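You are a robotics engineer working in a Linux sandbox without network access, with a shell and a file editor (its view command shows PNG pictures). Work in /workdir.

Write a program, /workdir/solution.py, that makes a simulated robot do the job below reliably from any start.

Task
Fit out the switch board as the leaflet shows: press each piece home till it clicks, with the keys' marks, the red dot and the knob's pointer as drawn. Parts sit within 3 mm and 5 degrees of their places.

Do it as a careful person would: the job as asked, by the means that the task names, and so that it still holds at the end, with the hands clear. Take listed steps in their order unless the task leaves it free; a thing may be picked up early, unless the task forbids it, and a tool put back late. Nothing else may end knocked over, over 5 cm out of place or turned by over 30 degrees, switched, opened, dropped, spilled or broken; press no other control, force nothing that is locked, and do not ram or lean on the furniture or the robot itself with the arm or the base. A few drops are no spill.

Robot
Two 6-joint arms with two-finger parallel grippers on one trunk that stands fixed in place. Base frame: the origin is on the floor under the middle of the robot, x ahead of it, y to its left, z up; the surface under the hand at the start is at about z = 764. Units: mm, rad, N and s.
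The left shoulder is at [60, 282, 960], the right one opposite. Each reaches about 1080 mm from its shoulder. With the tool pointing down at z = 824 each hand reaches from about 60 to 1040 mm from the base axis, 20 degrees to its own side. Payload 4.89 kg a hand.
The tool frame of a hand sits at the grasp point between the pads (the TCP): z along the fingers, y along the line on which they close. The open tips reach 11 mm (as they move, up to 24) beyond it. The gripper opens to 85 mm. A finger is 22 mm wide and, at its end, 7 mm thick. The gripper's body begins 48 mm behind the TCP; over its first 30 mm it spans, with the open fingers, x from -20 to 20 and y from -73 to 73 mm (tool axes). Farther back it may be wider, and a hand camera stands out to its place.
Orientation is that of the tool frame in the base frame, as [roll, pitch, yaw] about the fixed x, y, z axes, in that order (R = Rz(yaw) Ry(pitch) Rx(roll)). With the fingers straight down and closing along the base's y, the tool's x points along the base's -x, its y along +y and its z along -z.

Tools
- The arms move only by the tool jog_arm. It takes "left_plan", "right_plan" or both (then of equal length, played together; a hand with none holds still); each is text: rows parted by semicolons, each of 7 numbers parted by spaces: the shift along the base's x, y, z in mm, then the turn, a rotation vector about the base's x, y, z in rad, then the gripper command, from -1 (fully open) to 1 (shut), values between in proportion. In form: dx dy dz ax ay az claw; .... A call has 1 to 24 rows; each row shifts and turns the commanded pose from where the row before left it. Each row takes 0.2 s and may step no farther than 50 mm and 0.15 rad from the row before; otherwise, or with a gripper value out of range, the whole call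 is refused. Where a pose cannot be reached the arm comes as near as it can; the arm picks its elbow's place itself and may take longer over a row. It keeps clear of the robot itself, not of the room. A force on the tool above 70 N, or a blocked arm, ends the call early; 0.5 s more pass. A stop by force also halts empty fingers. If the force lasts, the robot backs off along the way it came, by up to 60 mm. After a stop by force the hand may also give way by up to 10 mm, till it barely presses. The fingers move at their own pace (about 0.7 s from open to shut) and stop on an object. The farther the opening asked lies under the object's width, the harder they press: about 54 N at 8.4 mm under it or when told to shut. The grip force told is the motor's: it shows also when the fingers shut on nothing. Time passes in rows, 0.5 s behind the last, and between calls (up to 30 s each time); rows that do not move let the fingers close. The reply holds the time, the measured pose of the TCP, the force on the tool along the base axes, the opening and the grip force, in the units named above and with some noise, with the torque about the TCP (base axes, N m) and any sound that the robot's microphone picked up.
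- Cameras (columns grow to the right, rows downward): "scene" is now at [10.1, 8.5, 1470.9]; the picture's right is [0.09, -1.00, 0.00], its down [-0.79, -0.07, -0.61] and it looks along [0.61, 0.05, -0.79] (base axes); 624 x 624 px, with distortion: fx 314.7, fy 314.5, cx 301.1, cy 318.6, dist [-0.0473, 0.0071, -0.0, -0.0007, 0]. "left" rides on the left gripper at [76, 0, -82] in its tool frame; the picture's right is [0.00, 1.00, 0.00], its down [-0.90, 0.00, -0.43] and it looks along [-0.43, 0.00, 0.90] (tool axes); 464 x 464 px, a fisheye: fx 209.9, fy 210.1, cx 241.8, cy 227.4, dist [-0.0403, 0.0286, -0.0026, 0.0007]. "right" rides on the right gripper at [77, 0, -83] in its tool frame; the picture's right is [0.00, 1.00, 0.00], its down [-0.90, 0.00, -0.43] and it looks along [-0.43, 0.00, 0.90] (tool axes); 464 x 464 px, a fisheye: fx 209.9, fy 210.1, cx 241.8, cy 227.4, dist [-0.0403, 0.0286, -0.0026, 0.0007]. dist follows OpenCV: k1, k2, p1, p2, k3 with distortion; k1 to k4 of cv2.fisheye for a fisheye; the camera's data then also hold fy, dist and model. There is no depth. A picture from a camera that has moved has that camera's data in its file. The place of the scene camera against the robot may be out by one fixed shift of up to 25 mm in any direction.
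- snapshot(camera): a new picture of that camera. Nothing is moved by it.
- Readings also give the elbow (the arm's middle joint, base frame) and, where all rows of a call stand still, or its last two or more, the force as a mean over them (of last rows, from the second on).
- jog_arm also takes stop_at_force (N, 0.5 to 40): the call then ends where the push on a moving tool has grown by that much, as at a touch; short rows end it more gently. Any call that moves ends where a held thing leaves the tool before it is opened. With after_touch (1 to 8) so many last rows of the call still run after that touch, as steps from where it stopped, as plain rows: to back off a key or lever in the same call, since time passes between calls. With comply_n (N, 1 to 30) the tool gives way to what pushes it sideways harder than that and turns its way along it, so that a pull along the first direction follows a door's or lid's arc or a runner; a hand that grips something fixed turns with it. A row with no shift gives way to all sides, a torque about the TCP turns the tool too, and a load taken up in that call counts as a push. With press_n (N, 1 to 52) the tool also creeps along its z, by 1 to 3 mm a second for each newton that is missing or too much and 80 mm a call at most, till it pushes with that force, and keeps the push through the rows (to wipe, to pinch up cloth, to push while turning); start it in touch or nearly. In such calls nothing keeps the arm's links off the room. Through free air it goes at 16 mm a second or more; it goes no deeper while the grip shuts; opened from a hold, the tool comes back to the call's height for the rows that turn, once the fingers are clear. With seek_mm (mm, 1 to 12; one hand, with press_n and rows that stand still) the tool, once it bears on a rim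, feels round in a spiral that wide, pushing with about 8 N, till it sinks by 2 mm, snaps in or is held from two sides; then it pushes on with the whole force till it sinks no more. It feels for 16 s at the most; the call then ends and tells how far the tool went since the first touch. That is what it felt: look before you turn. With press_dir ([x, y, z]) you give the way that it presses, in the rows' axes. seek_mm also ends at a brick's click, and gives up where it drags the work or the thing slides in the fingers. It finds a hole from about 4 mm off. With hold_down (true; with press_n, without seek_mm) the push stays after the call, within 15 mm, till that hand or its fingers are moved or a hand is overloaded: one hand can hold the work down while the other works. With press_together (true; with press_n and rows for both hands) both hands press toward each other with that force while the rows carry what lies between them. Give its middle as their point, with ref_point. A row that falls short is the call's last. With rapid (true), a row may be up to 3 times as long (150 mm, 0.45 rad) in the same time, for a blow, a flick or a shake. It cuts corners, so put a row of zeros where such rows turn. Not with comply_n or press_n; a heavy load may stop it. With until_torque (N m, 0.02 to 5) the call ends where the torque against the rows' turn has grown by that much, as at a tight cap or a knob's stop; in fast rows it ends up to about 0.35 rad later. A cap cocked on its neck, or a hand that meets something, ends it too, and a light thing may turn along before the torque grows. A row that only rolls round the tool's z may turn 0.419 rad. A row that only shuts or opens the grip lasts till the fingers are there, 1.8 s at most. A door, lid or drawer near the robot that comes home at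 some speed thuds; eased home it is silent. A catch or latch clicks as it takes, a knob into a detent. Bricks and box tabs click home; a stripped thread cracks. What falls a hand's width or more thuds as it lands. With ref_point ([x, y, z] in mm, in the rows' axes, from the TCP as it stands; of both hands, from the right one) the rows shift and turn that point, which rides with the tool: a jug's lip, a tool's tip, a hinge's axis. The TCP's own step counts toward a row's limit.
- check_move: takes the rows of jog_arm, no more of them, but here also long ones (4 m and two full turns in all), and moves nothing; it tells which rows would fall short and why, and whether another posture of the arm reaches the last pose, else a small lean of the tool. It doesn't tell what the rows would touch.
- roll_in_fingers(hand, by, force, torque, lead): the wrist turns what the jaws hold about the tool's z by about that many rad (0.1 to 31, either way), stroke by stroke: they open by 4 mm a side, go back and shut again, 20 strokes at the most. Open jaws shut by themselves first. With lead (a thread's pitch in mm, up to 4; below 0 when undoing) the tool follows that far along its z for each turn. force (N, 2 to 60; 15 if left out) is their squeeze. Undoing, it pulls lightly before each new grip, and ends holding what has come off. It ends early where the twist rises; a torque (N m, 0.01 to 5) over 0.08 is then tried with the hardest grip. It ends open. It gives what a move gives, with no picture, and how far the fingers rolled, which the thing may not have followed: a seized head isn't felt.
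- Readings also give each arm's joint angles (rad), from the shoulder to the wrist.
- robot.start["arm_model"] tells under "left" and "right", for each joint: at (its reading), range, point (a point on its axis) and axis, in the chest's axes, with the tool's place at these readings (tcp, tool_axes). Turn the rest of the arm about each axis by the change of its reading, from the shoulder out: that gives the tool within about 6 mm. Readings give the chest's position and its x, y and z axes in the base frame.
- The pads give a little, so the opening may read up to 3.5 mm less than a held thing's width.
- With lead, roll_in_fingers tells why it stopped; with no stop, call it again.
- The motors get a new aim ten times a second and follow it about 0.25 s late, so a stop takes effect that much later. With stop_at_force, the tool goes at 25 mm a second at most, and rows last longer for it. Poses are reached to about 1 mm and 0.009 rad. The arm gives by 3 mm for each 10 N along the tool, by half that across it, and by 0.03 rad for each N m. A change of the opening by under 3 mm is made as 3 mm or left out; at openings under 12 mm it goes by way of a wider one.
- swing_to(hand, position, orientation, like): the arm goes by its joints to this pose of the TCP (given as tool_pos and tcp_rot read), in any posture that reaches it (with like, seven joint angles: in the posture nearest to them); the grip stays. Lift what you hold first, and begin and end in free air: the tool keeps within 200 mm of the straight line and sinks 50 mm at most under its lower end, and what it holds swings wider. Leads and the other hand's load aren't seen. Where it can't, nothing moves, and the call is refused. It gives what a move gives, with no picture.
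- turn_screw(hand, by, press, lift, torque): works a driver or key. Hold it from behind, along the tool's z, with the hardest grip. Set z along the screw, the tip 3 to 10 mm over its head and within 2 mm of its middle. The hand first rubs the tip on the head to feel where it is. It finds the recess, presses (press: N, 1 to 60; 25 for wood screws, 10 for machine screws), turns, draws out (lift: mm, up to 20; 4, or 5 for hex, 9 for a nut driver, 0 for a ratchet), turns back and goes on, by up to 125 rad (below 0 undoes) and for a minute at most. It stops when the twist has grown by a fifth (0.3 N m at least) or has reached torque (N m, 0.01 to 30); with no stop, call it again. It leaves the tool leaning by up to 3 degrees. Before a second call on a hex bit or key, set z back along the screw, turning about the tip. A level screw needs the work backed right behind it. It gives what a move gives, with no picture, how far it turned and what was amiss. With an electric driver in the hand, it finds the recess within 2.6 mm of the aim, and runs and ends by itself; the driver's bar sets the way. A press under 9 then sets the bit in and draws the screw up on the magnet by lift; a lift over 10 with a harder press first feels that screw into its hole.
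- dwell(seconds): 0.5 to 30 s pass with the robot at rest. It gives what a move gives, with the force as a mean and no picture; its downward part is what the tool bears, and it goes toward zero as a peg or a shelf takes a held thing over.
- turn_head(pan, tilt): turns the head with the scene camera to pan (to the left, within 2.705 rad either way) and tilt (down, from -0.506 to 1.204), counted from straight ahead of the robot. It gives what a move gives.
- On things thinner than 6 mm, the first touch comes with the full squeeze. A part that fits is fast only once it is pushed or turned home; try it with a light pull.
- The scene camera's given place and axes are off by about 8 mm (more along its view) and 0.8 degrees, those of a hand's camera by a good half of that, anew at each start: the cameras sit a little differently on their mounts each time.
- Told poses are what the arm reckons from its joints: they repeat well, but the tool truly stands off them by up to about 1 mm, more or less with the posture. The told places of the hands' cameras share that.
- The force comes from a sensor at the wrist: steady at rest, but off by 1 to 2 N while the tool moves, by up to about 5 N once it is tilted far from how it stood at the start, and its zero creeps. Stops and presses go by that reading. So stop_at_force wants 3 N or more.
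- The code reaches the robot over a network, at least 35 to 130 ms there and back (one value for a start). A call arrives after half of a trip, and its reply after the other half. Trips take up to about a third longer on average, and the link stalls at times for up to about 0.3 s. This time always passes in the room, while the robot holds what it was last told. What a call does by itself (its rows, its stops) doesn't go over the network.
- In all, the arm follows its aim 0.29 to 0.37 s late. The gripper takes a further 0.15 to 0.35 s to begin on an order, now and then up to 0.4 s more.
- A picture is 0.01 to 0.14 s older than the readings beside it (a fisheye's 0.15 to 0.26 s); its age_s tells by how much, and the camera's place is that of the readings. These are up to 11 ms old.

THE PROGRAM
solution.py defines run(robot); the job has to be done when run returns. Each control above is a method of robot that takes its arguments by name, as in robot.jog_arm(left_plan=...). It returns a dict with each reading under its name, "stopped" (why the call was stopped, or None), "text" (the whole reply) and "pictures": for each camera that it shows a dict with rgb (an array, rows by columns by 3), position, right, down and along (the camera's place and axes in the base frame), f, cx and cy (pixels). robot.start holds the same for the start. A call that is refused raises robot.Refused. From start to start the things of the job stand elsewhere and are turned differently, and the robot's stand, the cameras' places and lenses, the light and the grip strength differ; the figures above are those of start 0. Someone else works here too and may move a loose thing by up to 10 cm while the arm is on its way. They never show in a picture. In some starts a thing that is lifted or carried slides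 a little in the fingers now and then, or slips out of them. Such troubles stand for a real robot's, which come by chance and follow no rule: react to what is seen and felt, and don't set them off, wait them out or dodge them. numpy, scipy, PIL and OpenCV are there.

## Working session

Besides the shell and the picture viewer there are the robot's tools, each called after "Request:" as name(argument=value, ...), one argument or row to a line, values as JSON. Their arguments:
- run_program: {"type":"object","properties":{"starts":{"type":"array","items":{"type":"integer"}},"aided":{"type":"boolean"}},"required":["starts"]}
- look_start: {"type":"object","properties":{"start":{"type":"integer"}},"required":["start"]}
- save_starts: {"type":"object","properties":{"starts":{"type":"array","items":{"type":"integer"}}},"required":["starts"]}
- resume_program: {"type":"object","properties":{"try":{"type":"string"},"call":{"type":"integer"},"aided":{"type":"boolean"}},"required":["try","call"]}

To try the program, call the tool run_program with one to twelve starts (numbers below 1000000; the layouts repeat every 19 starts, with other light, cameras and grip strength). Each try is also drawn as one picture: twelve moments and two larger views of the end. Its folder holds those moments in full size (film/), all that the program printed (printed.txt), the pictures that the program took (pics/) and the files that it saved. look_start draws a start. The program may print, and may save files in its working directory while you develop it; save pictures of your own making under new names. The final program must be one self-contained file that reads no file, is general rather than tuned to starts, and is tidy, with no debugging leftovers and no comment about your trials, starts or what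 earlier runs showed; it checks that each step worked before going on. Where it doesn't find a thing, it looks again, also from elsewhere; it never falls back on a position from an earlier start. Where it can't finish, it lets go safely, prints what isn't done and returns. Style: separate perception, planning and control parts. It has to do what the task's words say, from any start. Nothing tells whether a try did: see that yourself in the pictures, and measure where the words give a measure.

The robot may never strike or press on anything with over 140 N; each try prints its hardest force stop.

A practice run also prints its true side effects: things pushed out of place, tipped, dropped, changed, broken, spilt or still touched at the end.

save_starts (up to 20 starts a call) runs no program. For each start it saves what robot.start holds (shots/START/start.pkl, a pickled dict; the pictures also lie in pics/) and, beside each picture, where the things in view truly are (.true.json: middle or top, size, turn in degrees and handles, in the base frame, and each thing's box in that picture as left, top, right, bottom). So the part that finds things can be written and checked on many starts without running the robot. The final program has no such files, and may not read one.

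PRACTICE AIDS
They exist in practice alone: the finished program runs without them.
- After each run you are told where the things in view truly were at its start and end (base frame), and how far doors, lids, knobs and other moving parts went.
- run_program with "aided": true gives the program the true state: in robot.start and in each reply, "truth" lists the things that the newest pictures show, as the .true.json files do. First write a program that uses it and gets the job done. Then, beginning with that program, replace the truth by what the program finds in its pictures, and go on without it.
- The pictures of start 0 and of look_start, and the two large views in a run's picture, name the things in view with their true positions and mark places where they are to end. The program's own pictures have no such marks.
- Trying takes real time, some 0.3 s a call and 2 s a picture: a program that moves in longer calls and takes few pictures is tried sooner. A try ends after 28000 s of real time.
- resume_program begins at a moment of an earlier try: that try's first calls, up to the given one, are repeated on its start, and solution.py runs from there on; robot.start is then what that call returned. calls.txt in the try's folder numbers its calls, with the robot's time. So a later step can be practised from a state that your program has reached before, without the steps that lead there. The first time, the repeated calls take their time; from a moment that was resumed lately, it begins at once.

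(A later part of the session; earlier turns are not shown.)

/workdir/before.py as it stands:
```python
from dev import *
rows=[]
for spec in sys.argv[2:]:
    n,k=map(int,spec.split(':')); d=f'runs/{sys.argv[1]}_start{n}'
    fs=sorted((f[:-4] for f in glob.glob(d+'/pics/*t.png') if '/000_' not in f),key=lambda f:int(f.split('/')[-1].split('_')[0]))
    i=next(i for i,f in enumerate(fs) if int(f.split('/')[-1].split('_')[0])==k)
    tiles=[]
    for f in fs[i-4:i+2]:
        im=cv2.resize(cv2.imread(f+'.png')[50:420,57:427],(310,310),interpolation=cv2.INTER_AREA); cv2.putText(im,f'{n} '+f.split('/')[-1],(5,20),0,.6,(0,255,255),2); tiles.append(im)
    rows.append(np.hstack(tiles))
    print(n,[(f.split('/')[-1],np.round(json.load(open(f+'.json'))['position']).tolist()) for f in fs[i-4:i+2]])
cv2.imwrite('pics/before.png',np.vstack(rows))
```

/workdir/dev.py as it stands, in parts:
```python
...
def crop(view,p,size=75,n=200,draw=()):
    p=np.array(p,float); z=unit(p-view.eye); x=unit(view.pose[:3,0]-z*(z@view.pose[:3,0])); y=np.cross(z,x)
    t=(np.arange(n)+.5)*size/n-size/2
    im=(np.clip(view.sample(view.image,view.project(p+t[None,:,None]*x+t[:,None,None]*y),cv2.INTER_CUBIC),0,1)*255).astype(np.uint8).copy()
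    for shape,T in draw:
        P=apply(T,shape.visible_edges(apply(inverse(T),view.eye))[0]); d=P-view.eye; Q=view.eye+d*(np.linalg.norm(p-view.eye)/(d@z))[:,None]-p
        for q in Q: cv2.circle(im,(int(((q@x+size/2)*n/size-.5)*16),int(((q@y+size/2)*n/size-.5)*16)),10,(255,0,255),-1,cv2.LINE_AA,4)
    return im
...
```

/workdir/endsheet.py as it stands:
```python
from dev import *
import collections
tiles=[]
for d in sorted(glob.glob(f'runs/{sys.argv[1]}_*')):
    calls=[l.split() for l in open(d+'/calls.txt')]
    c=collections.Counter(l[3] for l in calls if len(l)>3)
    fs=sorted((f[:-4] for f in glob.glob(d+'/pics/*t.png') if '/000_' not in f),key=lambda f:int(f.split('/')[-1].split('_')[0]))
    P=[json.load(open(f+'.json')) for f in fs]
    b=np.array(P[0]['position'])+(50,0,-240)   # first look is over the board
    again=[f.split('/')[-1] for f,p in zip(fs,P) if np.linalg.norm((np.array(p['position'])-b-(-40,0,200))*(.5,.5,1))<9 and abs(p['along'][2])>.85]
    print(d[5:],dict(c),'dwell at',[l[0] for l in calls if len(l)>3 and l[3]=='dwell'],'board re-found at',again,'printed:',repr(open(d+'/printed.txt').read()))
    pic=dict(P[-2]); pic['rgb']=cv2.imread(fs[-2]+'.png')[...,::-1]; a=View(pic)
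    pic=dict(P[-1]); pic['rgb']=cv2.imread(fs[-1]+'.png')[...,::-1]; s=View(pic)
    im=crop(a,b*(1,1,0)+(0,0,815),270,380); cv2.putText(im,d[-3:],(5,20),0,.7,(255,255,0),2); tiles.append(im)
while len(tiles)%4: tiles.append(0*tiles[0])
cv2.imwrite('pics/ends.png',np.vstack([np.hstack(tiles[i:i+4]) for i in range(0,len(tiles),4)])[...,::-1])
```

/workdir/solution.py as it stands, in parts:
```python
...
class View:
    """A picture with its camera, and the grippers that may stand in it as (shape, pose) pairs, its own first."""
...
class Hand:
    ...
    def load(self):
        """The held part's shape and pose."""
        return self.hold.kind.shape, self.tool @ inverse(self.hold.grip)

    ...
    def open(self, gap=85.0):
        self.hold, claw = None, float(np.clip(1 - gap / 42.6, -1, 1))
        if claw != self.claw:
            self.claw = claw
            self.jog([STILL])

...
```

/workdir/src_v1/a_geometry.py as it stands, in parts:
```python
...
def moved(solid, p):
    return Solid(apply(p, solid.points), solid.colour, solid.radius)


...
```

View /workdir/pics/before.png

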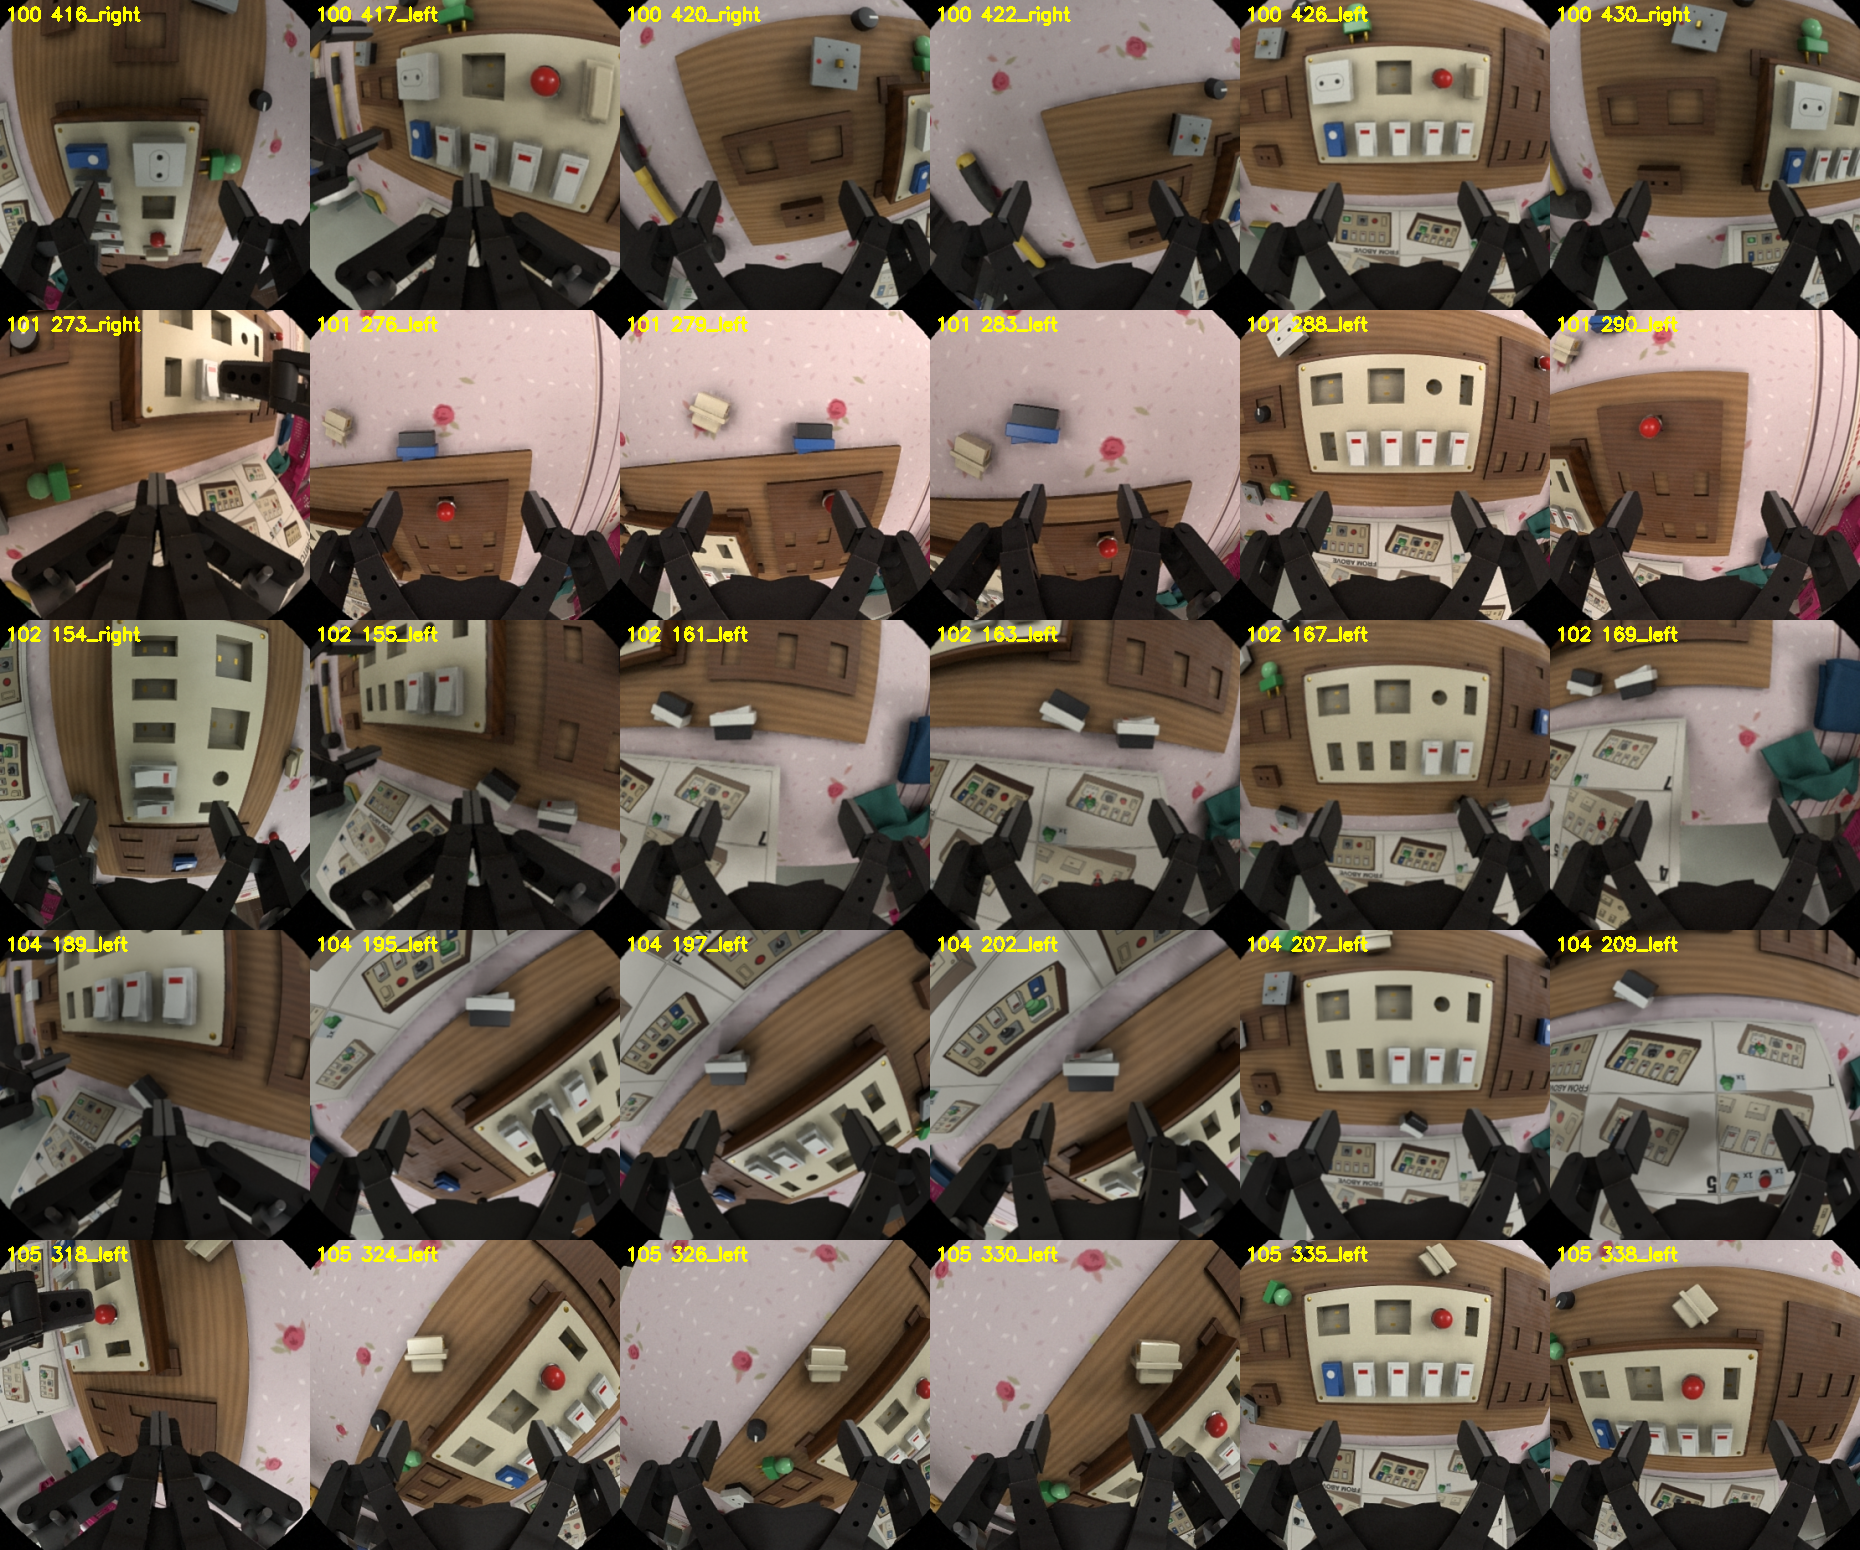

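View /workdir/runs/019_start104/pics/216_left.png

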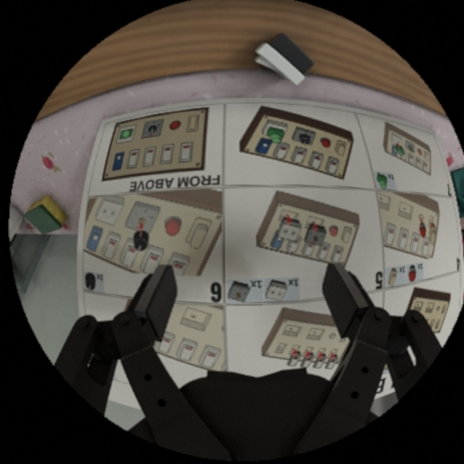

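```bash
cd /workdir && python3 - <<'E'
from dev import *
rows=[]
for n,p,ks in ((100,(551,-287,791),('420_right','422_right','430_right')),(101,(509,187,776),('276_left','279_left','283_left')),(102,(779,269,784),('161_left','163_left','169_left')),(104,(796,94,784),('197_left','202_left','209_left')),(105,(602,6,783),('324_left','326_left','330_left'))):
    t=[]
    for k in ks:
        f=f'runs/019_start{n}/pics/{k}'; pic=json.load(open(f+'.json')); pic['rgb']=cv2.imread(f+'.png')[...,::-1]
        im=crop(View(pic),p,220,220); cv2.drawMarker(im,(110,110),(255,0,255),cv2.MARKER_CROSS,14,1); cv2.putText(im,f'{n} {k}',(3,14),0,.45,(255,255,0),1); t.append(im)
    rows.append(np.vstack(t))
cv2.imwrite('pics/moved.png',np.hstack(rows)[...,::-1])
E
cmp solution.py final_v1.py && echo same
```

```text
same
```

View /workdir/pics/moved.png

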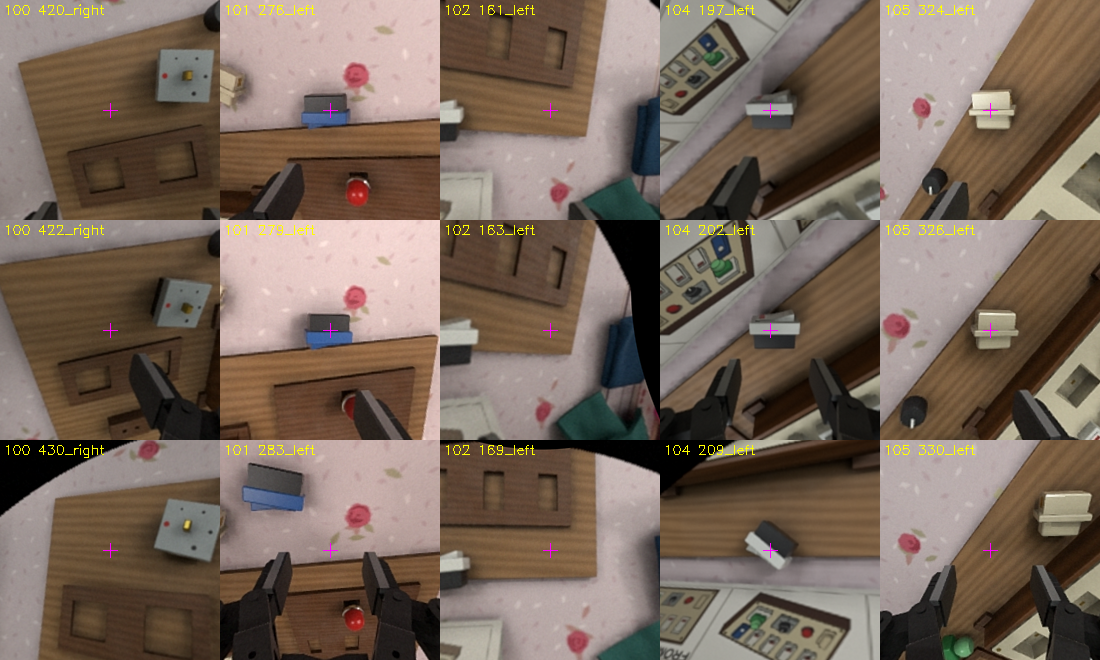

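Request:
run_program(
  starts=[110,111,112,113,114,115,116,117,118,119],
)

```text
start 110: the program ran to its end; ended at 1082 s after 516 calls; force stops 0; side effects: none; picture: runs/020_start110/film.png
truly, at the start (base frame, mm): piano switch middle [843.0, 243.0, 784.0], turned -173.0 degrees; piano switch middle [836.0, 90.0, 784.0], turned 38.0 degrees; piano switch middle [740.0, -191.0, 784.0], turned -128.0 degrees; piano switch middle [513.0, 201.0, 780.0], turned 180.0 degrees; bell push middle [673.0, 210.0, 789.0], turned -90.0 degrees; china fuse middle [540.0, 107.0, 783.0], turned -84.0 degrees; pilot lamp middle [504.0, 258.0, 776.0], turned -155.0 degrees; fan regulator middle [532.0, -170.0, 791.0], turned 122.0 degrees; two-pin socket middle [830.0, -261.0, 788.0], turned -67.0 degrees; fan knob middle [580.0, -87.0, 781.0], turned 117.0 degrees; night lamp middle [807.0, -329.0, 784.0], turned -35.0 degrees; switch board middle [693.0, -30.0, 792.0], turned -90.0 degrees; switch parts board middle [693.0, -30.0, 776.0], turned -90.0 degrees; blue cloth middle [850.0, 445.0, 776.0], its own corners [[805.0, 494.0, 767.0], [800.0, 484.0, 773.0], [785.0, 474.0, 773.0], [802.0, 492.0, 785.0]], 29% lying open
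truly, at the end (base frame, mm): piano switch middle [729.0, 50.0, 813.0], turned -90.0 degrees; piano switch middle [729.0, 10.0, 813.0], turned -90.0 degrees; piano switch middle [729.0, -30.0, 813.0], turned -90.0 degrees; piano switch middle [729.0, -70.0, 813.0], turned -90.0 degrees; bell push middle [729.0, -110.0, 813.0], turned -90.0 degrees; china fuse middle [657.0, 59.0, 815.0], turned 90.0 degrees; pilot lamp middle [657.0, 19.0, 814.0], turned 33.0 degrees; fan regulator middle [657.0, -35.0, 815.0], turned -90.0 degrees; two-pin socket middle [657.0, -105.0, 813.0], turned -90.0 degrees; fan knob middle [657.0, -35.0, 832.0], turned -90.0 degrees; night lamp middle [657.0, -106.0, 844.0], turned -90.0 degrees; yellow t-shirt middle [412.0, -800.0, 786.0], its own corners (two of the hem, then the upper outer ends) [[361.0, -823.0, 767.0], [416.0, -794.0, 766.0], [444.0, -862.0, 765.0], [368.0, -685.0, 765.0]], the middle of its top edge [457.0, -765.0, 766.0], 22% lying open; clear screwdriver middle [633.0, 754.0, 770.0], turned -87.0 degrees; rubber mallet middle [710.0, -500.0, 793.0], turned 6.0 degrees
truly, parts that move: right tool box catch turns from 0 (shut) to 100 (open) degrees: 0 at the start, 0 to 0 on the way, 0 at the end; spray bottle trigger turns from 0 (shut) to 20 (open) degrees: -0 at the start, -0 to -0 on the way, -0 at the end; left tool box catch turns from 0 (shut) to 100 (open) degrees: 0 at the start, 0 to 0 on the way, 0 at the end

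start 111: the program ran to its end; ended at 1073 s after 495 calls; force stops 0; side effects: none; picture: runs/020_start111/film.png
truly, at the start (base frame, mm): piano switch middle [895.0, 398.0, 784.0], turned 171.0 degrees; piano switch middle [884.0, 327.0, 784.0], turned 55.0 degrees; piano switch middle [818.0, 305.0, 789.0], turned -90.0 degrees; piano switch middle [723.0, 415.0, 789.0], turned 90.0 degrees; bell push middle [570.0, 378.0, 782.0], turned 150.0 degrees; china fuse middle [628.0, 147.0, 783.0], turned -91.0 degrees; pilot lamp middle [638.0, 360.0, 790.0], turned -90.0 degrees; fan regulator middle [653.0, -47.0, 791.0], turned -106.0 degrees; two-pin socket middle [598.0, 62.0, 788.0], turned 30.0 degrees; fan knob middle [587.0, -46.0, 781.0], turned -52.0 degrees; night lamp middle [790.0, -83.0, 784.0], turned -59.0 degrees; switch board middle [743.0, 120.0, 792.0], turned -90.0 degrees; switch parts board middle [743.0, 120.0, 776.0], turned -90.0 degrees
truly, at the end (base frame, mm): piano switch middle [778.0, 119.0, 813.0], turned -90.0 degrees; piano switch middle [778.0, 79.0, 813.0], turned -90.0 degrees; piano switch middle [778.0, 159.0, 813.0], turned -90.0 degrees; piano switch middle [778.0, 199.0, 813.0], turned -90.0 degrees; bell push middle [778.0, 39.0, 813.0], turned -90.0 degrees; china fuse middle [706.0, 207.0, 815.0], turned -90.0 degrees; pilot lamp middle [706.0, 167.0, 814.0], turned -86.0 degrees; fan regulator middle [706.0, 113.0, 815.0], turned -90.0 degrees; two-pin socket middle [706.0, 43.0, 813.0], turned 90.0 degrees; fan knob middle [706.0, 113.0, 832.0], turned -89.0 degrees; night lamp middle [706.0, 43.0, 844.0], turned -90.0 degrees; yellow t-shirt middle [462.0, -650.0, 786.0], its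 own corners (two of the hem, then the upper outer ends) [[411.0, -673.0, 767.0], [466.0, -644.0, 766.0], [494.0, -712.0, 765.0], [418.0, -535.0, 765.0]], the middle of its top edge [507.0, -615.0, 766.0], 22% lying open; right tool box catch middle [738.0, -527.0, 896.0], turned to 0.0 degrees (shut 0.0, open 100.0)
truly, parts that move: right tool box catch turns from 0 (shut) to 100 (open) degrees: 0 at the start, 0 to 0 on the way, 0 at the end; spray bottle trigger turns from 0 (shut) to 20 (open) degrees: -0 at the start, -0 to -0 on the way, -0 at the end

start 112: the program ran to its end; ended at 1083 s after 517 calls; force stops 0; side effects: none; picture: runs/020_start112/film.png
truly, at the start (base frame, mm): piano switch middle [786.0, 288.0, 784.0], turned -43.0 degrees; piano switch middle [784.0, 178.0, 784.0], turned -159.0 degrees; piano switch middle [801.0, -99.0, 784.0], turned 175.0 degrees; piano switch middle [623.0, 315.0, 789.0], turned 90.0 degrees; bell push middle [623.0, 260.0, 789.0], turned -90.0 degrees; china fuse middle [414.0, 174.0, 775.0], turned -174.0 degrees; pilot lamp middle [494.0, -41.0, 785.0], turned 24.0 degrees; fan regulator middle [787.0, -183.0, 791.0], turned 119.0 degrees; two-pin socket middle [719.0, -285.0, 788.0], turned -160.0 degrees; fan knob middle [571.0, -140.0, 781.0], turned -52.0 degrees; night lamp middle [467.0, -172.0, 781.0], turned -119.0 degrees; rubber mallet middle [660.0, -450.0, 793.0], turned 6.0 degrees; right tool box catch middle [638.0, -627.0, 896.0], turned to 0.0 degrees (shut 0.0, open 100.0); switch board middle [643.0, 20.0, 792.0], turned -90.0 degrees; switch parts board middle [643.0, 20.0, 776.0], turned -90.0 degrees; blue cloth middle [800.0, 495.0, 776.0],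 its own corners [[755.0, 543.0, 767.0], [751.0, 534.0, 773.0], [735.0, 524.0, 773.0], [753.0, 542.0, 785.0]], 29% lying open
truly, at the end (base frame, mm): piano switch middle [679.0, 59.0, 813.0], turned -90.0 degrees; piano switch middle [679.0, 19.0, 813.0], turned -90.0 degrees; piano switch middle [679.0, -21.0, 813.0], turned -90.0 degrees; piano switch middle [679.0, 99.0, 813.0], turned -90.0 degrees; bell push middle [679.0, -61.0, 813.0], turned -90.0 degrees; china fuse middle [607.0, 107.0, 815.0], turned 89.0 degrees; pilot lamp middle [607.0, 67.0, 814.0], turned -129.0 degrees; fan regulator middle [607.0, 13.0, 815.0], turned -90.0 degrees; two-pin socket middle [607.0, -57.0, 813.0], turned -90.0 degrees; fan knob middle [607.0, 13.0, 832.0], turned -91.0 degrees; night lamp middle [607.0, -57.0, 844.0], turned 90.0 degrees; right tool box catch middle [638.0, -627.0, 896.0], turned to 0.0 degrees (shut 0.0, open 100.0); yellow t-shirt middle [362.0, -750.0, 786.0], its own corners (two of the hem, then the upper outer ends) [[311.0, -773.0, 767.0], [366.0, -744.0, 766.0], [394.0, -812.0, 765.0], [318.0, -635.0, 765.0]], the middle of its top edge [407.0, -715.0, 766.0], 22% lying open; rubber mallet middle [660.0, -450.0, 793.0], turned 6.0 degrees; blue cloth middle [800.0, 495.0, 776.0], its own corners [[755.0, 543.0, 767.0], [751.0, 534.0, 773.0], [735.0, 524.0, 773.0], [753.0, 542.0, 785.0]], 29% lying open; tool box lid middle [750.0, -737.0, 930.0], turned to -0.0 degrees (shut 0.0, open 105.0)
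truly, parts that move: right tool box catch turns from 0 (shut) to 100 (open) degrees: 0 at the start, 0 to 0 on the way, 0 at the end; tool box lid turns from 0 (shut) to 105 (open) degrees: -0 at the start, -0 to -0 on the way, -0 at the end; spray bottle trigger turns from 0 (shut) to 20 (open) degrees: -0 at the start, -0 to -0 on the way, -0 at the end; left tool box catch turns from 0 (shut) to 100 (open) degrees: 0 at the start, 0 to 0 on the way, 0 at the end

start 113: the program ran to its end; ended at 943 s after 474 calls; force stops 0; side effects: none; picture: runs/020_start113/film.png
truly, at the start (base frame, mm): piano switch middle [768.0, 265.0, 789.0], turned -90.0 degrees; piano switch middle [832.0, 7.0, 784.0], turned 74.0 degrees; piano switch middle [842.0, 68.0, 784.0], turned -118.0 degrees; piano switch middle [851.0, 250.0, 784.0], turned 58.0 degrees; bell push middle [673.0, 210.0, 789.0], turned -90.0 degrees; china fuse middle [516.0, 42.0, 780.0], turned 172.0 degrees; pilot lamp middle [531.0, 205.0, 785.0], turned 95.0 degrees; fan regulator middle [761.0, -327.0, 791.0], turned 78.0 degrees; two-pin socket middle [550.0, -182.0, 788.0], turned -179.0 degrees; fan knob middle [570.0, -97.0, 781.0], turned -70.0 degrees; night lamp middle [857.0, -289.0, 784.0], turned -137.0 degrees; blue cloth middle [850.0, 445.0, 776.0], its own corners [[805.0, 494.0, 767.0], [800.0, 484.0, 773.0], [785.0, 474.0, 773.0], [802.0, 492.0, 785.0]], 29% lying open; switch board middle [693.0, -30.0, 792.0], turned -90.0 degrees; switch parts board middle [693.0, -30.0, 776.0], turned -90.0 degrees; teal cloth middle [985.0, 439.0, 785.0], its own corners [[1015.0, 456.0, 767.0], [1050.0, 376.0, 776.0], [944.0, 320.0, 769.0], [951.0, 537.0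, 770.0]], 30% lying open
truly, at the end (base frame, mm): piano switch middle [729.0, 51.0, 813.0], turned -90.0 degrees; piano switch middle [729.0, 11.0, 813.0], turned -90.0 degrees; piano switch middle [729.0, -69.0, 813.0], turned -90.0 degrees; piano switch middle [729.0, -29.0, 813.0], turned -90.0 degrees; bell push middle [729.0, -109.0, 813.0], turned -90.0 degrees; china fuse middle [657.0, 59.0, 815.0], turned 90.0 degrees; pilot lamp middle [657.0, 19.0, 814.0], turned 67.0 degrees; fan regulator middle [657.0, -35.0, 815.0], turned -90.0 degrees; two-pin socket middle [657.0, -105.0, 813.0], turned 90.0 degrees; fan knob middle [657.0, -35.0, 832.0], turned -88.0 degrees; night lamp middle [657.0, -105.0, 844.0], turned 90.0 degrees; yellow t-shirt middle [412.0, -800.0, 786.0], its own corners (two of the hem, then the upper outer ends) [[361.0, -823.0, 767.0], [416.0, -794.0, 766.0], [444.0, -862.0, 765.0], [368.0, -685.0, 765.0]], the middle of its top edge [457.0, -765.0, 766.0], 22% lying open; clear screwdriver middle [633.0, 754.0, 770.0], turned -87.0 degrees; rubber mallet middle [710.0, -500.0, 793.0], turned 6.0 degrees
truly, parts that move: right tool box catch turns from 0 (shut) to 100 (open) degrees: 0 at the start, 0 to 0 on the way, 0 at the end; spray bottle trigger turns from 0 (shut) to 20 (open) degrees: -0 at the start, -0 to -0 on the way, -0 at the end

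start 114: the program ran to its end; ended at 941 s after 470 calls; force stops 0; side effects: none; picture: runs/020_start114/film.png
truly, at the start (base frame, mm): piano switch middle [818.0, 315.0, 789.0], turned -90.0 degrees; piano switch middle [752.0, 158.0, 784.0], turned 90.0 degrees; piano switch middle [870.0, -108.0, 784.0], turned 115.0 degrees; piano switch middle [562.0, 301.0, 780.0], turned -173.0 degrees; bell push middle [723.0, 260.0, 789.0], turned -90.0 degrees; china fuse middle [588.0, 38.0, 783.0], turned 111.0 degrees; pilot lamp middle [898.0, 279.0, 785.0], turned -48.0 degrees; fan regulator middle [620.0, -53.0, 791.0], turned 12.0 degrees; two-pin socket middle [877.0, -197.0, 788.0], turned 100.0 degrees; fan knob middle [690.0, -133.0, 781.0], turned -105.0 degrees; night lamp middle [823.0, -225.0, 802.0], turned -90.0 degrees; switch board middle [743.0, 20.0, 792.0], turned -90.0 degrees; switch parts board middle [743.0, 20.0, 776.0], turned -90.0 degrees; blue cloth middle [900.0, 495.0, 776.0], its own corners [[855.0, 543.0, 767.0], [851.0, 534.0, 773.0], [835.0, 524.0, 773.0], [853.0, 542.0, 785.0]], 29% lying open
truly, at the end (base frame, mm): piano switch middle [780.0, 101.0, 813.0], turned -90.0 degrees; piano switch middle [780.0, -19.0, 813.0], turned -90.0 degrees; piano switch middle [780.0, 21.0, 813.0], turned -90.0 degrees; piano switch middle [780.0, 61.0, 813.0], turned -90.0 degrees; bell push middle [780.0, -59.0, 813.0], turned -90.0 degrees; china fuse middle [708.0, 109.0, 815.0], turned 90.0 degrees; pilot lamp middle [708.0, 69.0, 814.0], turned 81.0 degrees; fan regulator middle [708.0, 15.0, 815.0], turned -90.0 degrees; two-pin socket middle [708.0, -55.0, 813.0], turned 90.0 degrees; fan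 knob middle [708.0, 15.0, 832.0], turned -91.0 degrees; night lamp middle [708.0, -55.0, 844.0], turned -90.0 degrees; right tool box catch middle [738.0, -627.0, 896.0], turned to 0.0 degrees (shut 0.0, open 100.0); yellow t-shirt middle [462.0, -750.0, 786.0], its own corners (two of the hem, then the upper outer ends) [[411.0, -773.0, 767.0], [466.0, -744.0, 766.0], [494.0, -812.0, 765.0], [418.0, -635.0, 765.0]], the middle of its top edge [507.0, -715.0, 766.0], 22% lying open
truly, parts that move: right tool box catch turns from 0 (shut) to 100 (open) degrees: 0 at the start, 0 to 0 on the way, 0 at the end; spray bottle trigger turns from 0 (shut) to 20 (open) degrees: -0 at the start, -0 to -0 on the way, -0 at the end

start 115: the program ran to its end; ended at 932 s after 461 calls; force stops 0; side effects: none; picture: runs/020_start115/film.png
truly, at the start (base frame, mm): piano switch middle [818.0, 315.0, 789.0], turned -90.0 degrees; piano switch middle [900.0, 145.0, 784.0], turned 14.0 degrees; piano switch middle [818.0, 205.0, 789.0], turned -90.0 degrees; piano switch middle [583.0, 321.0, 784.0], turned -64.0 degrees; bell push middle [881.0, 285.0, 784.0], turned -22.0 degrees; china fuse middle [723.0, 205.0, 790.0], turned -90.0 degrees; pilot lamp middle [583.0, 241.0, 784.0], turned -32.0 degrees; fan regulator middle [723.0, -185.0, 791.0], turned -90.0 degrees; two-pin socket middle [862.0, -223.0, 788.0], turned -87.0 degrees; fan knob middle [644.0, -179.0, 781.0], turned 47.0 degrees; night lamp middle [599.0, -70.0, 784.0], turned 123.0 degrees; switch board middle [743.0, 20.0, 792.0], turned -90.0 degrees; switch parts board middle [743.0, 20.0, 776.0], turned -90.0 degrees
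truly, at the end (base frame, mm): piano switch middle [779.0, 100.0, 813.0], turned -90.0 degrees; piano switch middle [779.0, 20.0, 813.0], turned -90.0 degrees; piano switch middle [779.0, 60.0, 813.0], turned -90.0 degrees; piano switch middle [778.0, -20.0, 813.0], turned -90.0 degrees; bell push middle [778.0, -60.0, 813.0], turned -90.0 degrees; china fuse middle [707.0, 109.0, 815.0], turned -90.0 degrees; pilot lamp middle [707.0, 69.0, 814.0], turned 91.0 degrees; fan regulator middle [707.0, 15.0, 815.0], turned -90.0 degrees; two-pin socket middle [706.0, -55.0, 813.0], turned -90.0 degrees; fan knob middle [707.0, 15.0, 832.0], turned -89.0 degrees; night lamp middle [706.0, -55.0, 844.0], turned -90.0 degrees; right tool box catch middle [738.0, -627.0, 896.0], turned to 0.0 degrees (shut 0.0, open 100.0); yellow t-shirt middle [462.0, -750.0, 786.0], its own corners (two of the hem, then the upper outer ends) [[411.0, -773.0, 767.0], [466.0, -744.0, 766.0], [494.0, -812.0, 765.0], [418.0, -635.0, 765.0]], the middle of its top edge [507.0, -715.0, 766.0], 22% lying open
truly, parts that move: right tool box catch turns from 0 (shut) to 100 (open) degrees: 0 at the start, 0 to 0 on the way, 0 at the end; spray bottle trigger turns from 0 (shut) to 20 (open) degrees: -0 at the start, -0 to -0 on the way, -0 at the end

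start 116: the program ran to its end; ended at 972 s after 481 calls; force stops 0; side effects: none; picture: runs/020_start116/film.png
truly, at the start (base frame, mm): piano switch middle [788.0, 324.0, 784.0], turned -3.0 degrees; piano switch middle [718.0, 260.0, 789.0], turned 90.0 degrees; piano switch middle [795.0, 231.0, 784.0], turned 115.0 degrees; piano switch middle [623.0, 315.0, 789.0], turned 90.0 degrees; bell push middle [623.0, 260.0, 789.0], turned -90.0 degrees; china fuse middle [504.0, 80.0, 783.0], turned 28.0 degrees; pilot lamp middle [504.0, 243.0, 785.0], turned 166.0 degrees; fan regulator middle [518.0, -155.0, 791.0], turned 155.0 degrees; two-pin socket middle [819.0, -223.0, 786.0], turned -28.0 degrees; fan knob middle [512.0, -262.0, 781.0], turned -10.0 degrees; night lamp middle [518.0, -76.0, 784.0], turned -84.0 degrees; blue cloth middle [800.0, 495.0, 776.0], its own corners [[755.0, 543.0, 767.0], [751.0, 534.0, 773.0], [735.0, 524.0, 773.0], [753.0, 542.0, 785.0]], 29% lying open; switch board middle [643.0, 20.0, 792.0], turned -90.0 degrees; switch parts board middle [643.0, 20.0, 776.0], turned -90.0 degrees; white side panel middle [752.0, 757.0, 871.0], turned -77.0 degrees
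truly, at the end (base frame, mm): piano switch middle [679.0, 20.0, 813.0], turned -90.0 degrees; piano switch middle [679.0, 60.0, 813.0], turned -90.0 degrees; piano switch middle [679.0, -20.0, 813.0], turned -89.0 degrees; piano switch middle [679.0, 100.0, 813.0], turned -90.0 degrees; bell push middle [680.0, -60.0, 813.0], turned -90.0 degrees; china fuse middle [607.0, 108.0, 815.0], turned 91.0 degrees; pilot lamp middle [607.0, 68.0, 814.0], turned 98.0 degrees; fan regulator middle [607.0, 14.0, 815.0], turned -90.0 degrees; two-pin socket middle [608.0, -56.0, 813.0], turned -90.0 degrees; fan knob middle [607.0, 14.0, 832.0], turned -89.0 degrees; night lamp middle [608.0, -57.0, 844.0], turned -90.0 degrees; right tool box catch middle [638.0, -627.0, 896.0], turned to 0.0 degrees (shut 0.0, open 100.0); yellow t-shirt middle [362.0, -750.0, 786.0], its own corners (two of the hem, then the upper outer ends) [[311.0, -773.0, 767.0], [366.0, -744.0, 766.0], [394.0, -812.0, 765.0], [318.0, -635.0, 765.0]], the middle of its top edge [407.0, -715.0, 766.0], 22% lying open; rubber mallet middle [660.0, -450.0, 793.0], turned 6.0 degrees; blue cloth middle [800.0, 495.0, 776.0], its own corners [[755.0, 543.0, 767.0], [751.0, 534.0, 773.0], [735.0, 524.0, 773.0], [753.0, 542.0, 785.0]], 29% lying open; tool box lid middle [750.0, -737.0, 930.0], turned to -0.0 degrees (shut 0.0, open 105.0)
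truly, parts that move: right tool box catch turns from 0 (shut) to 100 (open) degrees: 0 at the start, 0 to 0 on the way, 0 at the end; tool box lid turns from 0 (shut) to 105 (open) degrees: -0 at the start, -0 to -0 on the way, -0 at the end; spray bottle trigger turns from 0 (shut) to 20 (open) degrees: -0 at the start, -0 to -0 on the way, -0 at the end

start 117: the program ran to its end; ended at 1079 s after 507 calls; force stops 0; side effects: none; picture: runs/020_start117/film.png
truly, at the start (base frame, mm): piano switch middle [871.0, 286.0, 784.0], turned 11.0 degrees; piano switch middle [885.0, 209.0, 784.0], turned 112.0 degrees; piano switch middle [853.0, 14.0, 784.0], turned 179.0 degrees; piano switch middle [567.0, 280.0, 778.0], turned -179.0 degrees; bell push middle [723.0, 210.0, 789.0], turned -90.0 degrees; china fuse middle [723.0, 155.0, 790.0], turned -90.0 degrees; pilot lamp middle [638.0, 210.0, 790.0], turned -90.0 degrees; fan regulator middle [569.0, -137.0, 789.0], turned -97.0 degrees; two-pin socket middle [880.0, -303.0, 788.0], turned 165.0 degrees; fan knob middle [906.0, -240.0, 781.0], turned -27.0 degrees; night lamp middle [643.0, -329.0, 784.0], turned -171.0 degrees; switch board middle [743.0, -30.0, 792.0], turned -90.0 degrees; switch parts board middle [743.0, -30.0, 776.0], turned -90.0 degrees; rubber mallet middle [760.0, -500.0, 793.0], turned 6.0 degrees
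truly, at the end (base frame, mm): piano switch middle [778.0, 50.0, 813.0], turned -90.0 degrees; piano switch middle [778.0, -30.0, 813.0], turned -90.0 degrees; piano switch middle [778.0, 10.0, 813.0], turned -90.0 degrees; piano switch middle [778.0, -70.0, 813.0], turned -89.0 degrees; bell push middle [778.0, -110.0, 813.0], turned -90.0 degrees; china fuse middle [706.0, 58.0, 815.0], turned -90.0 degrees; pilot lamp middle [706.0, 18.0, 814.0], turned -89.0 degrees; fan regulator middle [706.0, -36.0, 815.0], turned -90.0 degrees; two-pin socket middle [706.0, -106.0, 813.0], turned 90.0 degrees; fan knob middle [706.0, -36.0, 832.0], turned -88.0 degrees; night lamp middle [706.0, -106.0, 844.0], turned 90.0 degrees; right tool box catch middle [738.0, -677.0, 896.0], turned to 0.0 degrees (shut 0.0, open 100.0); yellow t-shirt middle [462.0, -800.0, 786.0], its own corners (two of the hem, then the upper outer ends) [[411.0, -823.0, 767.0], [466.0, -794.0, 766.0], [494.0, -862.0, 765.0], [418.0, -685.0, 765.0]], the middle of its top edge [507.0, -765.0, 766.0], 22% lying open
truly, parts that move: right tool box catch turns from 0 (shut) to 100 (open) degrees: 0 at the start, 0 to 0 on the way, 0 at the end; spray bottle trigger turns from 0 (shut) to 20 (open) degrees: -0 at the start, -0 to -0 on the way, -0 at the end

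start 118: the program ran to its end; ended at 1166 s after 549 calls; force stops 0; side effects: none; picture: runs/020_start118/film.png
truly, at the start (base frame, mm): piano switch middle [818.0, 315.0, 789.0], turned -90.0 degrees; piano switch middle [884.0, 186.0, 784.0], turned -146.0 degrees; piano switch middle [889.0, 62.0, 784.0], turned -179.0 degrees; piano switch middle [886.0, 316.0, 784.0], turned -69.0 degrees; bell push middle [723.0, 260.0, 789.0], turned -90.0 degrees; china fuse middle [558.0, 37.0, 776.0], turned 172.0 degrees; pilot lamp middle [580.0, 301.0, 784.0], turned 79.0 degrees; fan regulator middle [589.0, -141.0, 791.0], turned -27.0 degrees; two-pin socket middle [568.0, -221.0, 786.0], turned 29.0 degrees; fan knob middle [918.0, -259.0, 778.0], turned -172.0 degrees; night lamp middle [827.0, -282.0, 784.0], turned 53.0 degrees; blue cloth middle [900.0, 495.0, 776.0], its own corners [[855.0, 543.0, 767.0], [851.0, 534.0, 773.0], [835.0, 524.0, 773.0], [853.0, 542.0, 785.0]], 29% lying open; rubber mallet middle [760.0, -450.0, 793.0], turned 6.0 degrees; switch board middle [743.0, 20.0, 792.0], turned -90.0 degrees; right tool box catch middle [738.0, -627.0, 896.0], turned to 0.0 degrees (shut 0.0, open 100.0)
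truly, at the end (base frame, mm): piano switch middle [778.0, 99.0, 813.0], turned -90.0 degrees; piano switch middle [778.0, -21.0, 813.0], turned -90.0 degrees; piano switch middle [778.0, 59.0, 813.0], turned -90.0 degrees; piano switch middle [778.0, 19.0, 813.0], turned -89.0 degrees; bell push middle [778.0, -61.0, 813.0], turned -90.0 degrees; china fuse middle [706.0, 107.0, 815.0], turned 90.0 degrees; pilot lamp middle [706.0, 67.0, 814.0], turned 55.0 degrees; fan regulator middle [706.0, 13.0, 815.0], turned -90.0 degrees; two-pin socket middle [706.0, -57.0, 813.0], turned 90.0 degrees; fan knob middle [706.0, 13.0, 832.0], turned -90.0 degrees; night lamp middle [706.0, -57.0, 844.0], turned -90.0 degrees; right tool box catch middle [738.0, -627.0, 896.0], turned to 0.0 degrees (shut 0.0, open 100.0); yellow t-shirt middle [462.0, -750.0, 786.0], its own corners (two of the hem, then the upper outer ends) [[411.0, -773.0, 767.0], [466.0, -744.0, 766.0], [494.0, -812.0, 765.0], [418.0, -635.0, 765.0]], the middle of its top edge [507.0, -715.0, 766.0], 22% lying open
truly, parts that move: right tool box catch turns from 0 (shut) to 100 (open) degrees: 0 at the start, 0 to 0 on the way, 0 at the end; spray bottle trigger turns from 0 (shut) to 20 (open) degrees: -0 at the start, -0 to -0 on the way, -0 at the end; left tool box catch turns from 0 (shut) to 100 (open) degrees: 0 at the start, 0 to 0 on the way, 0 at the end

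start 119: the program ran to its end; ended at 1221 s after 605 calls; force stops 0; side effects: none; picture: runs/020_start119/film.png
truly, at the start (base frame, mm): piano switch middle [783.0, 233.0, 784.0], turned 64.0 degrees; piano switch middle [776.0, 39.0, 784.0], turned -16.0 degrees; piano switch middle [773.0, 122.0, 784.0], turned -127.0 degrees; piano switch middle [623.0, 265.0, 789.0], turned 90.0 degrees; bell push middle [623.0, 210.0, 789.0], turned -90.0 degrees; china fuse middle [445.0, -24.0, 775.0], turned -33.0 degrees; pilot lamp middle [497.0, 195.0, 784.0], turned 137.0 degrees; fan regulator middle [551.0, -287.0, 791.0], turned 167.0 degrees; two-pin socket middle [486.0, -332.0, 788.0], turned 7.0 degrees; fan knob middle [486.0, -167.0, 781.0], turned 0.0 degrees; night lamp middle [531.0, -83.0, 784.0], turned -85.0 degrees; switch board middle [643.0, -30.0, 792.0], turned -90.0 degrees; switch parts board middle [643.0, -30.0, 776.0], turned -90.0 degrees; blue cloth middle [800.0, 445.0, 776.0], its own corners [[755.0, 493.0, 767.0], [751.0, 484.0, 773.0], [735.0, 474.0, 773.0], [753.0, 492.0, 785.0]], 29% lying open
truly, at the end (base frame, mm): piano switch middle [680.0, -70.0, 813.0], turned -89.0 degrees; piano switch middle [679.0, 10.0, 813.0], turned -90.0 degrees; piano switch middle [680.0, -30.0, 813.0], turned -90.0 degrees; piano switch middle [679.0, 50.0, 813.0], turned -90.0 degrees; bell push middle [680.0, -110.0, 813.0], turned -90.0 degrees; china fuse middle [607.0, 57.0, 815.0], turned 91.0 degrees; pilot lamp middle [607.0, 17.0, 814.0], turned 78.0 degrees; fan regulator middle [608.0, -37.0, 815.0], turned -90.0 degrees; two-pin socket middle [608.0, -107.0, 813.0], turned 90.0 degrees; fan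 knob middle [608.0, -37.0, 832.0], turned -89.0 degrees; night lamp middle [608.0, -107.0, 844.0], turned -90.0 degrees; right tool box catch middle [638.0, -677.0, 896.0], turned to 0.0 degrees (shut 0.0, open 100.0); rubber mallet middle [660.0, -500.0, 793.0], turned 6.0 degrees; clear screwdriver middle [583.0, 753.0, 770.0], turned -87.0 degrees; yellow t-shirt middle [362.0, -800.0, 786.0], its own corners (two of the hem, then the upper outer ends) [[311.0, -823.0, 767.0], [366.0, -794.0, 766.0], [394.0, -862.0, 765.0], [318.0, -685.0, 765.0]], the middle of its top edge [407.0, -765.0, 766.0], 22% lying open; blue cloth middle [800.0, 445.0, 776.0], its own corners [[755.0, 493.0, 767.0], [751.0, 484.0, 773.0], [735.0, 474.0, 773.0], [753.0, 492.0, 785.0]], 29% lying open
truly, parts that move: right tool box catch turns from 0 (shut) to 100 (open) degrees: 0 at the start, 0 to 0 on the way, 0 at the end; spray bottle trigger turns from 0 (shut) to 20 (open) degrees: -0 at the start, -0 to -0 on the way, -0 at the end
```

```bash
cd /workdir; sed -i "s/np.linalg.norm((np.array(p\['position'\])-b-(-40,0,200))\*(.5,.5,1))<9 and abs(p\['along'\]\[2\])>.85/np.linalg.norm((np.array(p['position'])-b-(-40,0,200))*(.3,.3,1))<10 and p['along'][0]>.38/" endsheet.py && python3 endsheet.py 020
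```

```text
020_start110 {'jog_arm': 393, 'snapshot': 123} dwell at [] board re-found at ['410_left'] printed: ''
020_start111 {'jog_arm': 375, 'snapshot': 120} dwell at [] board re-found at ['166_left'] printed: ''
020_start112 {'jog_arm': 387, 'snapshot': 130} dwell at [] board re-found at ['176_left', '251_left'] printed: ''
020_start113 {'jog_arm': 360, 'snapshot': 114} dwell at [] board re-found at [] printed: ''
020_start114 {'jog_arm': 356, 'snapshot': 114} dwell at [] board re-found at [] printed: ''
020_start115 {'jog_arm': 349, 'snapshot': 112} dwell at [] board re-found at [] printed: ''
020_start116 {'jog_arm': 367, 'snapshot': 114} dwell at [] board re-found at [] printed: ''
020_start117 {'jog_arm': 385, 'snapshot': 122} dwell at [] board re-found at ['085_left'] printed: ''
020_start118 {'jog_arm': 417, 'snapshot': 132} dwell at [] board re-found at ['298_left', '514_left'] printed: ''
020_start119 {'jog_arm': 463, 'snapshot': 142} dwell at [] board re-found at ['377_left', '440_left'] printed: ''
```

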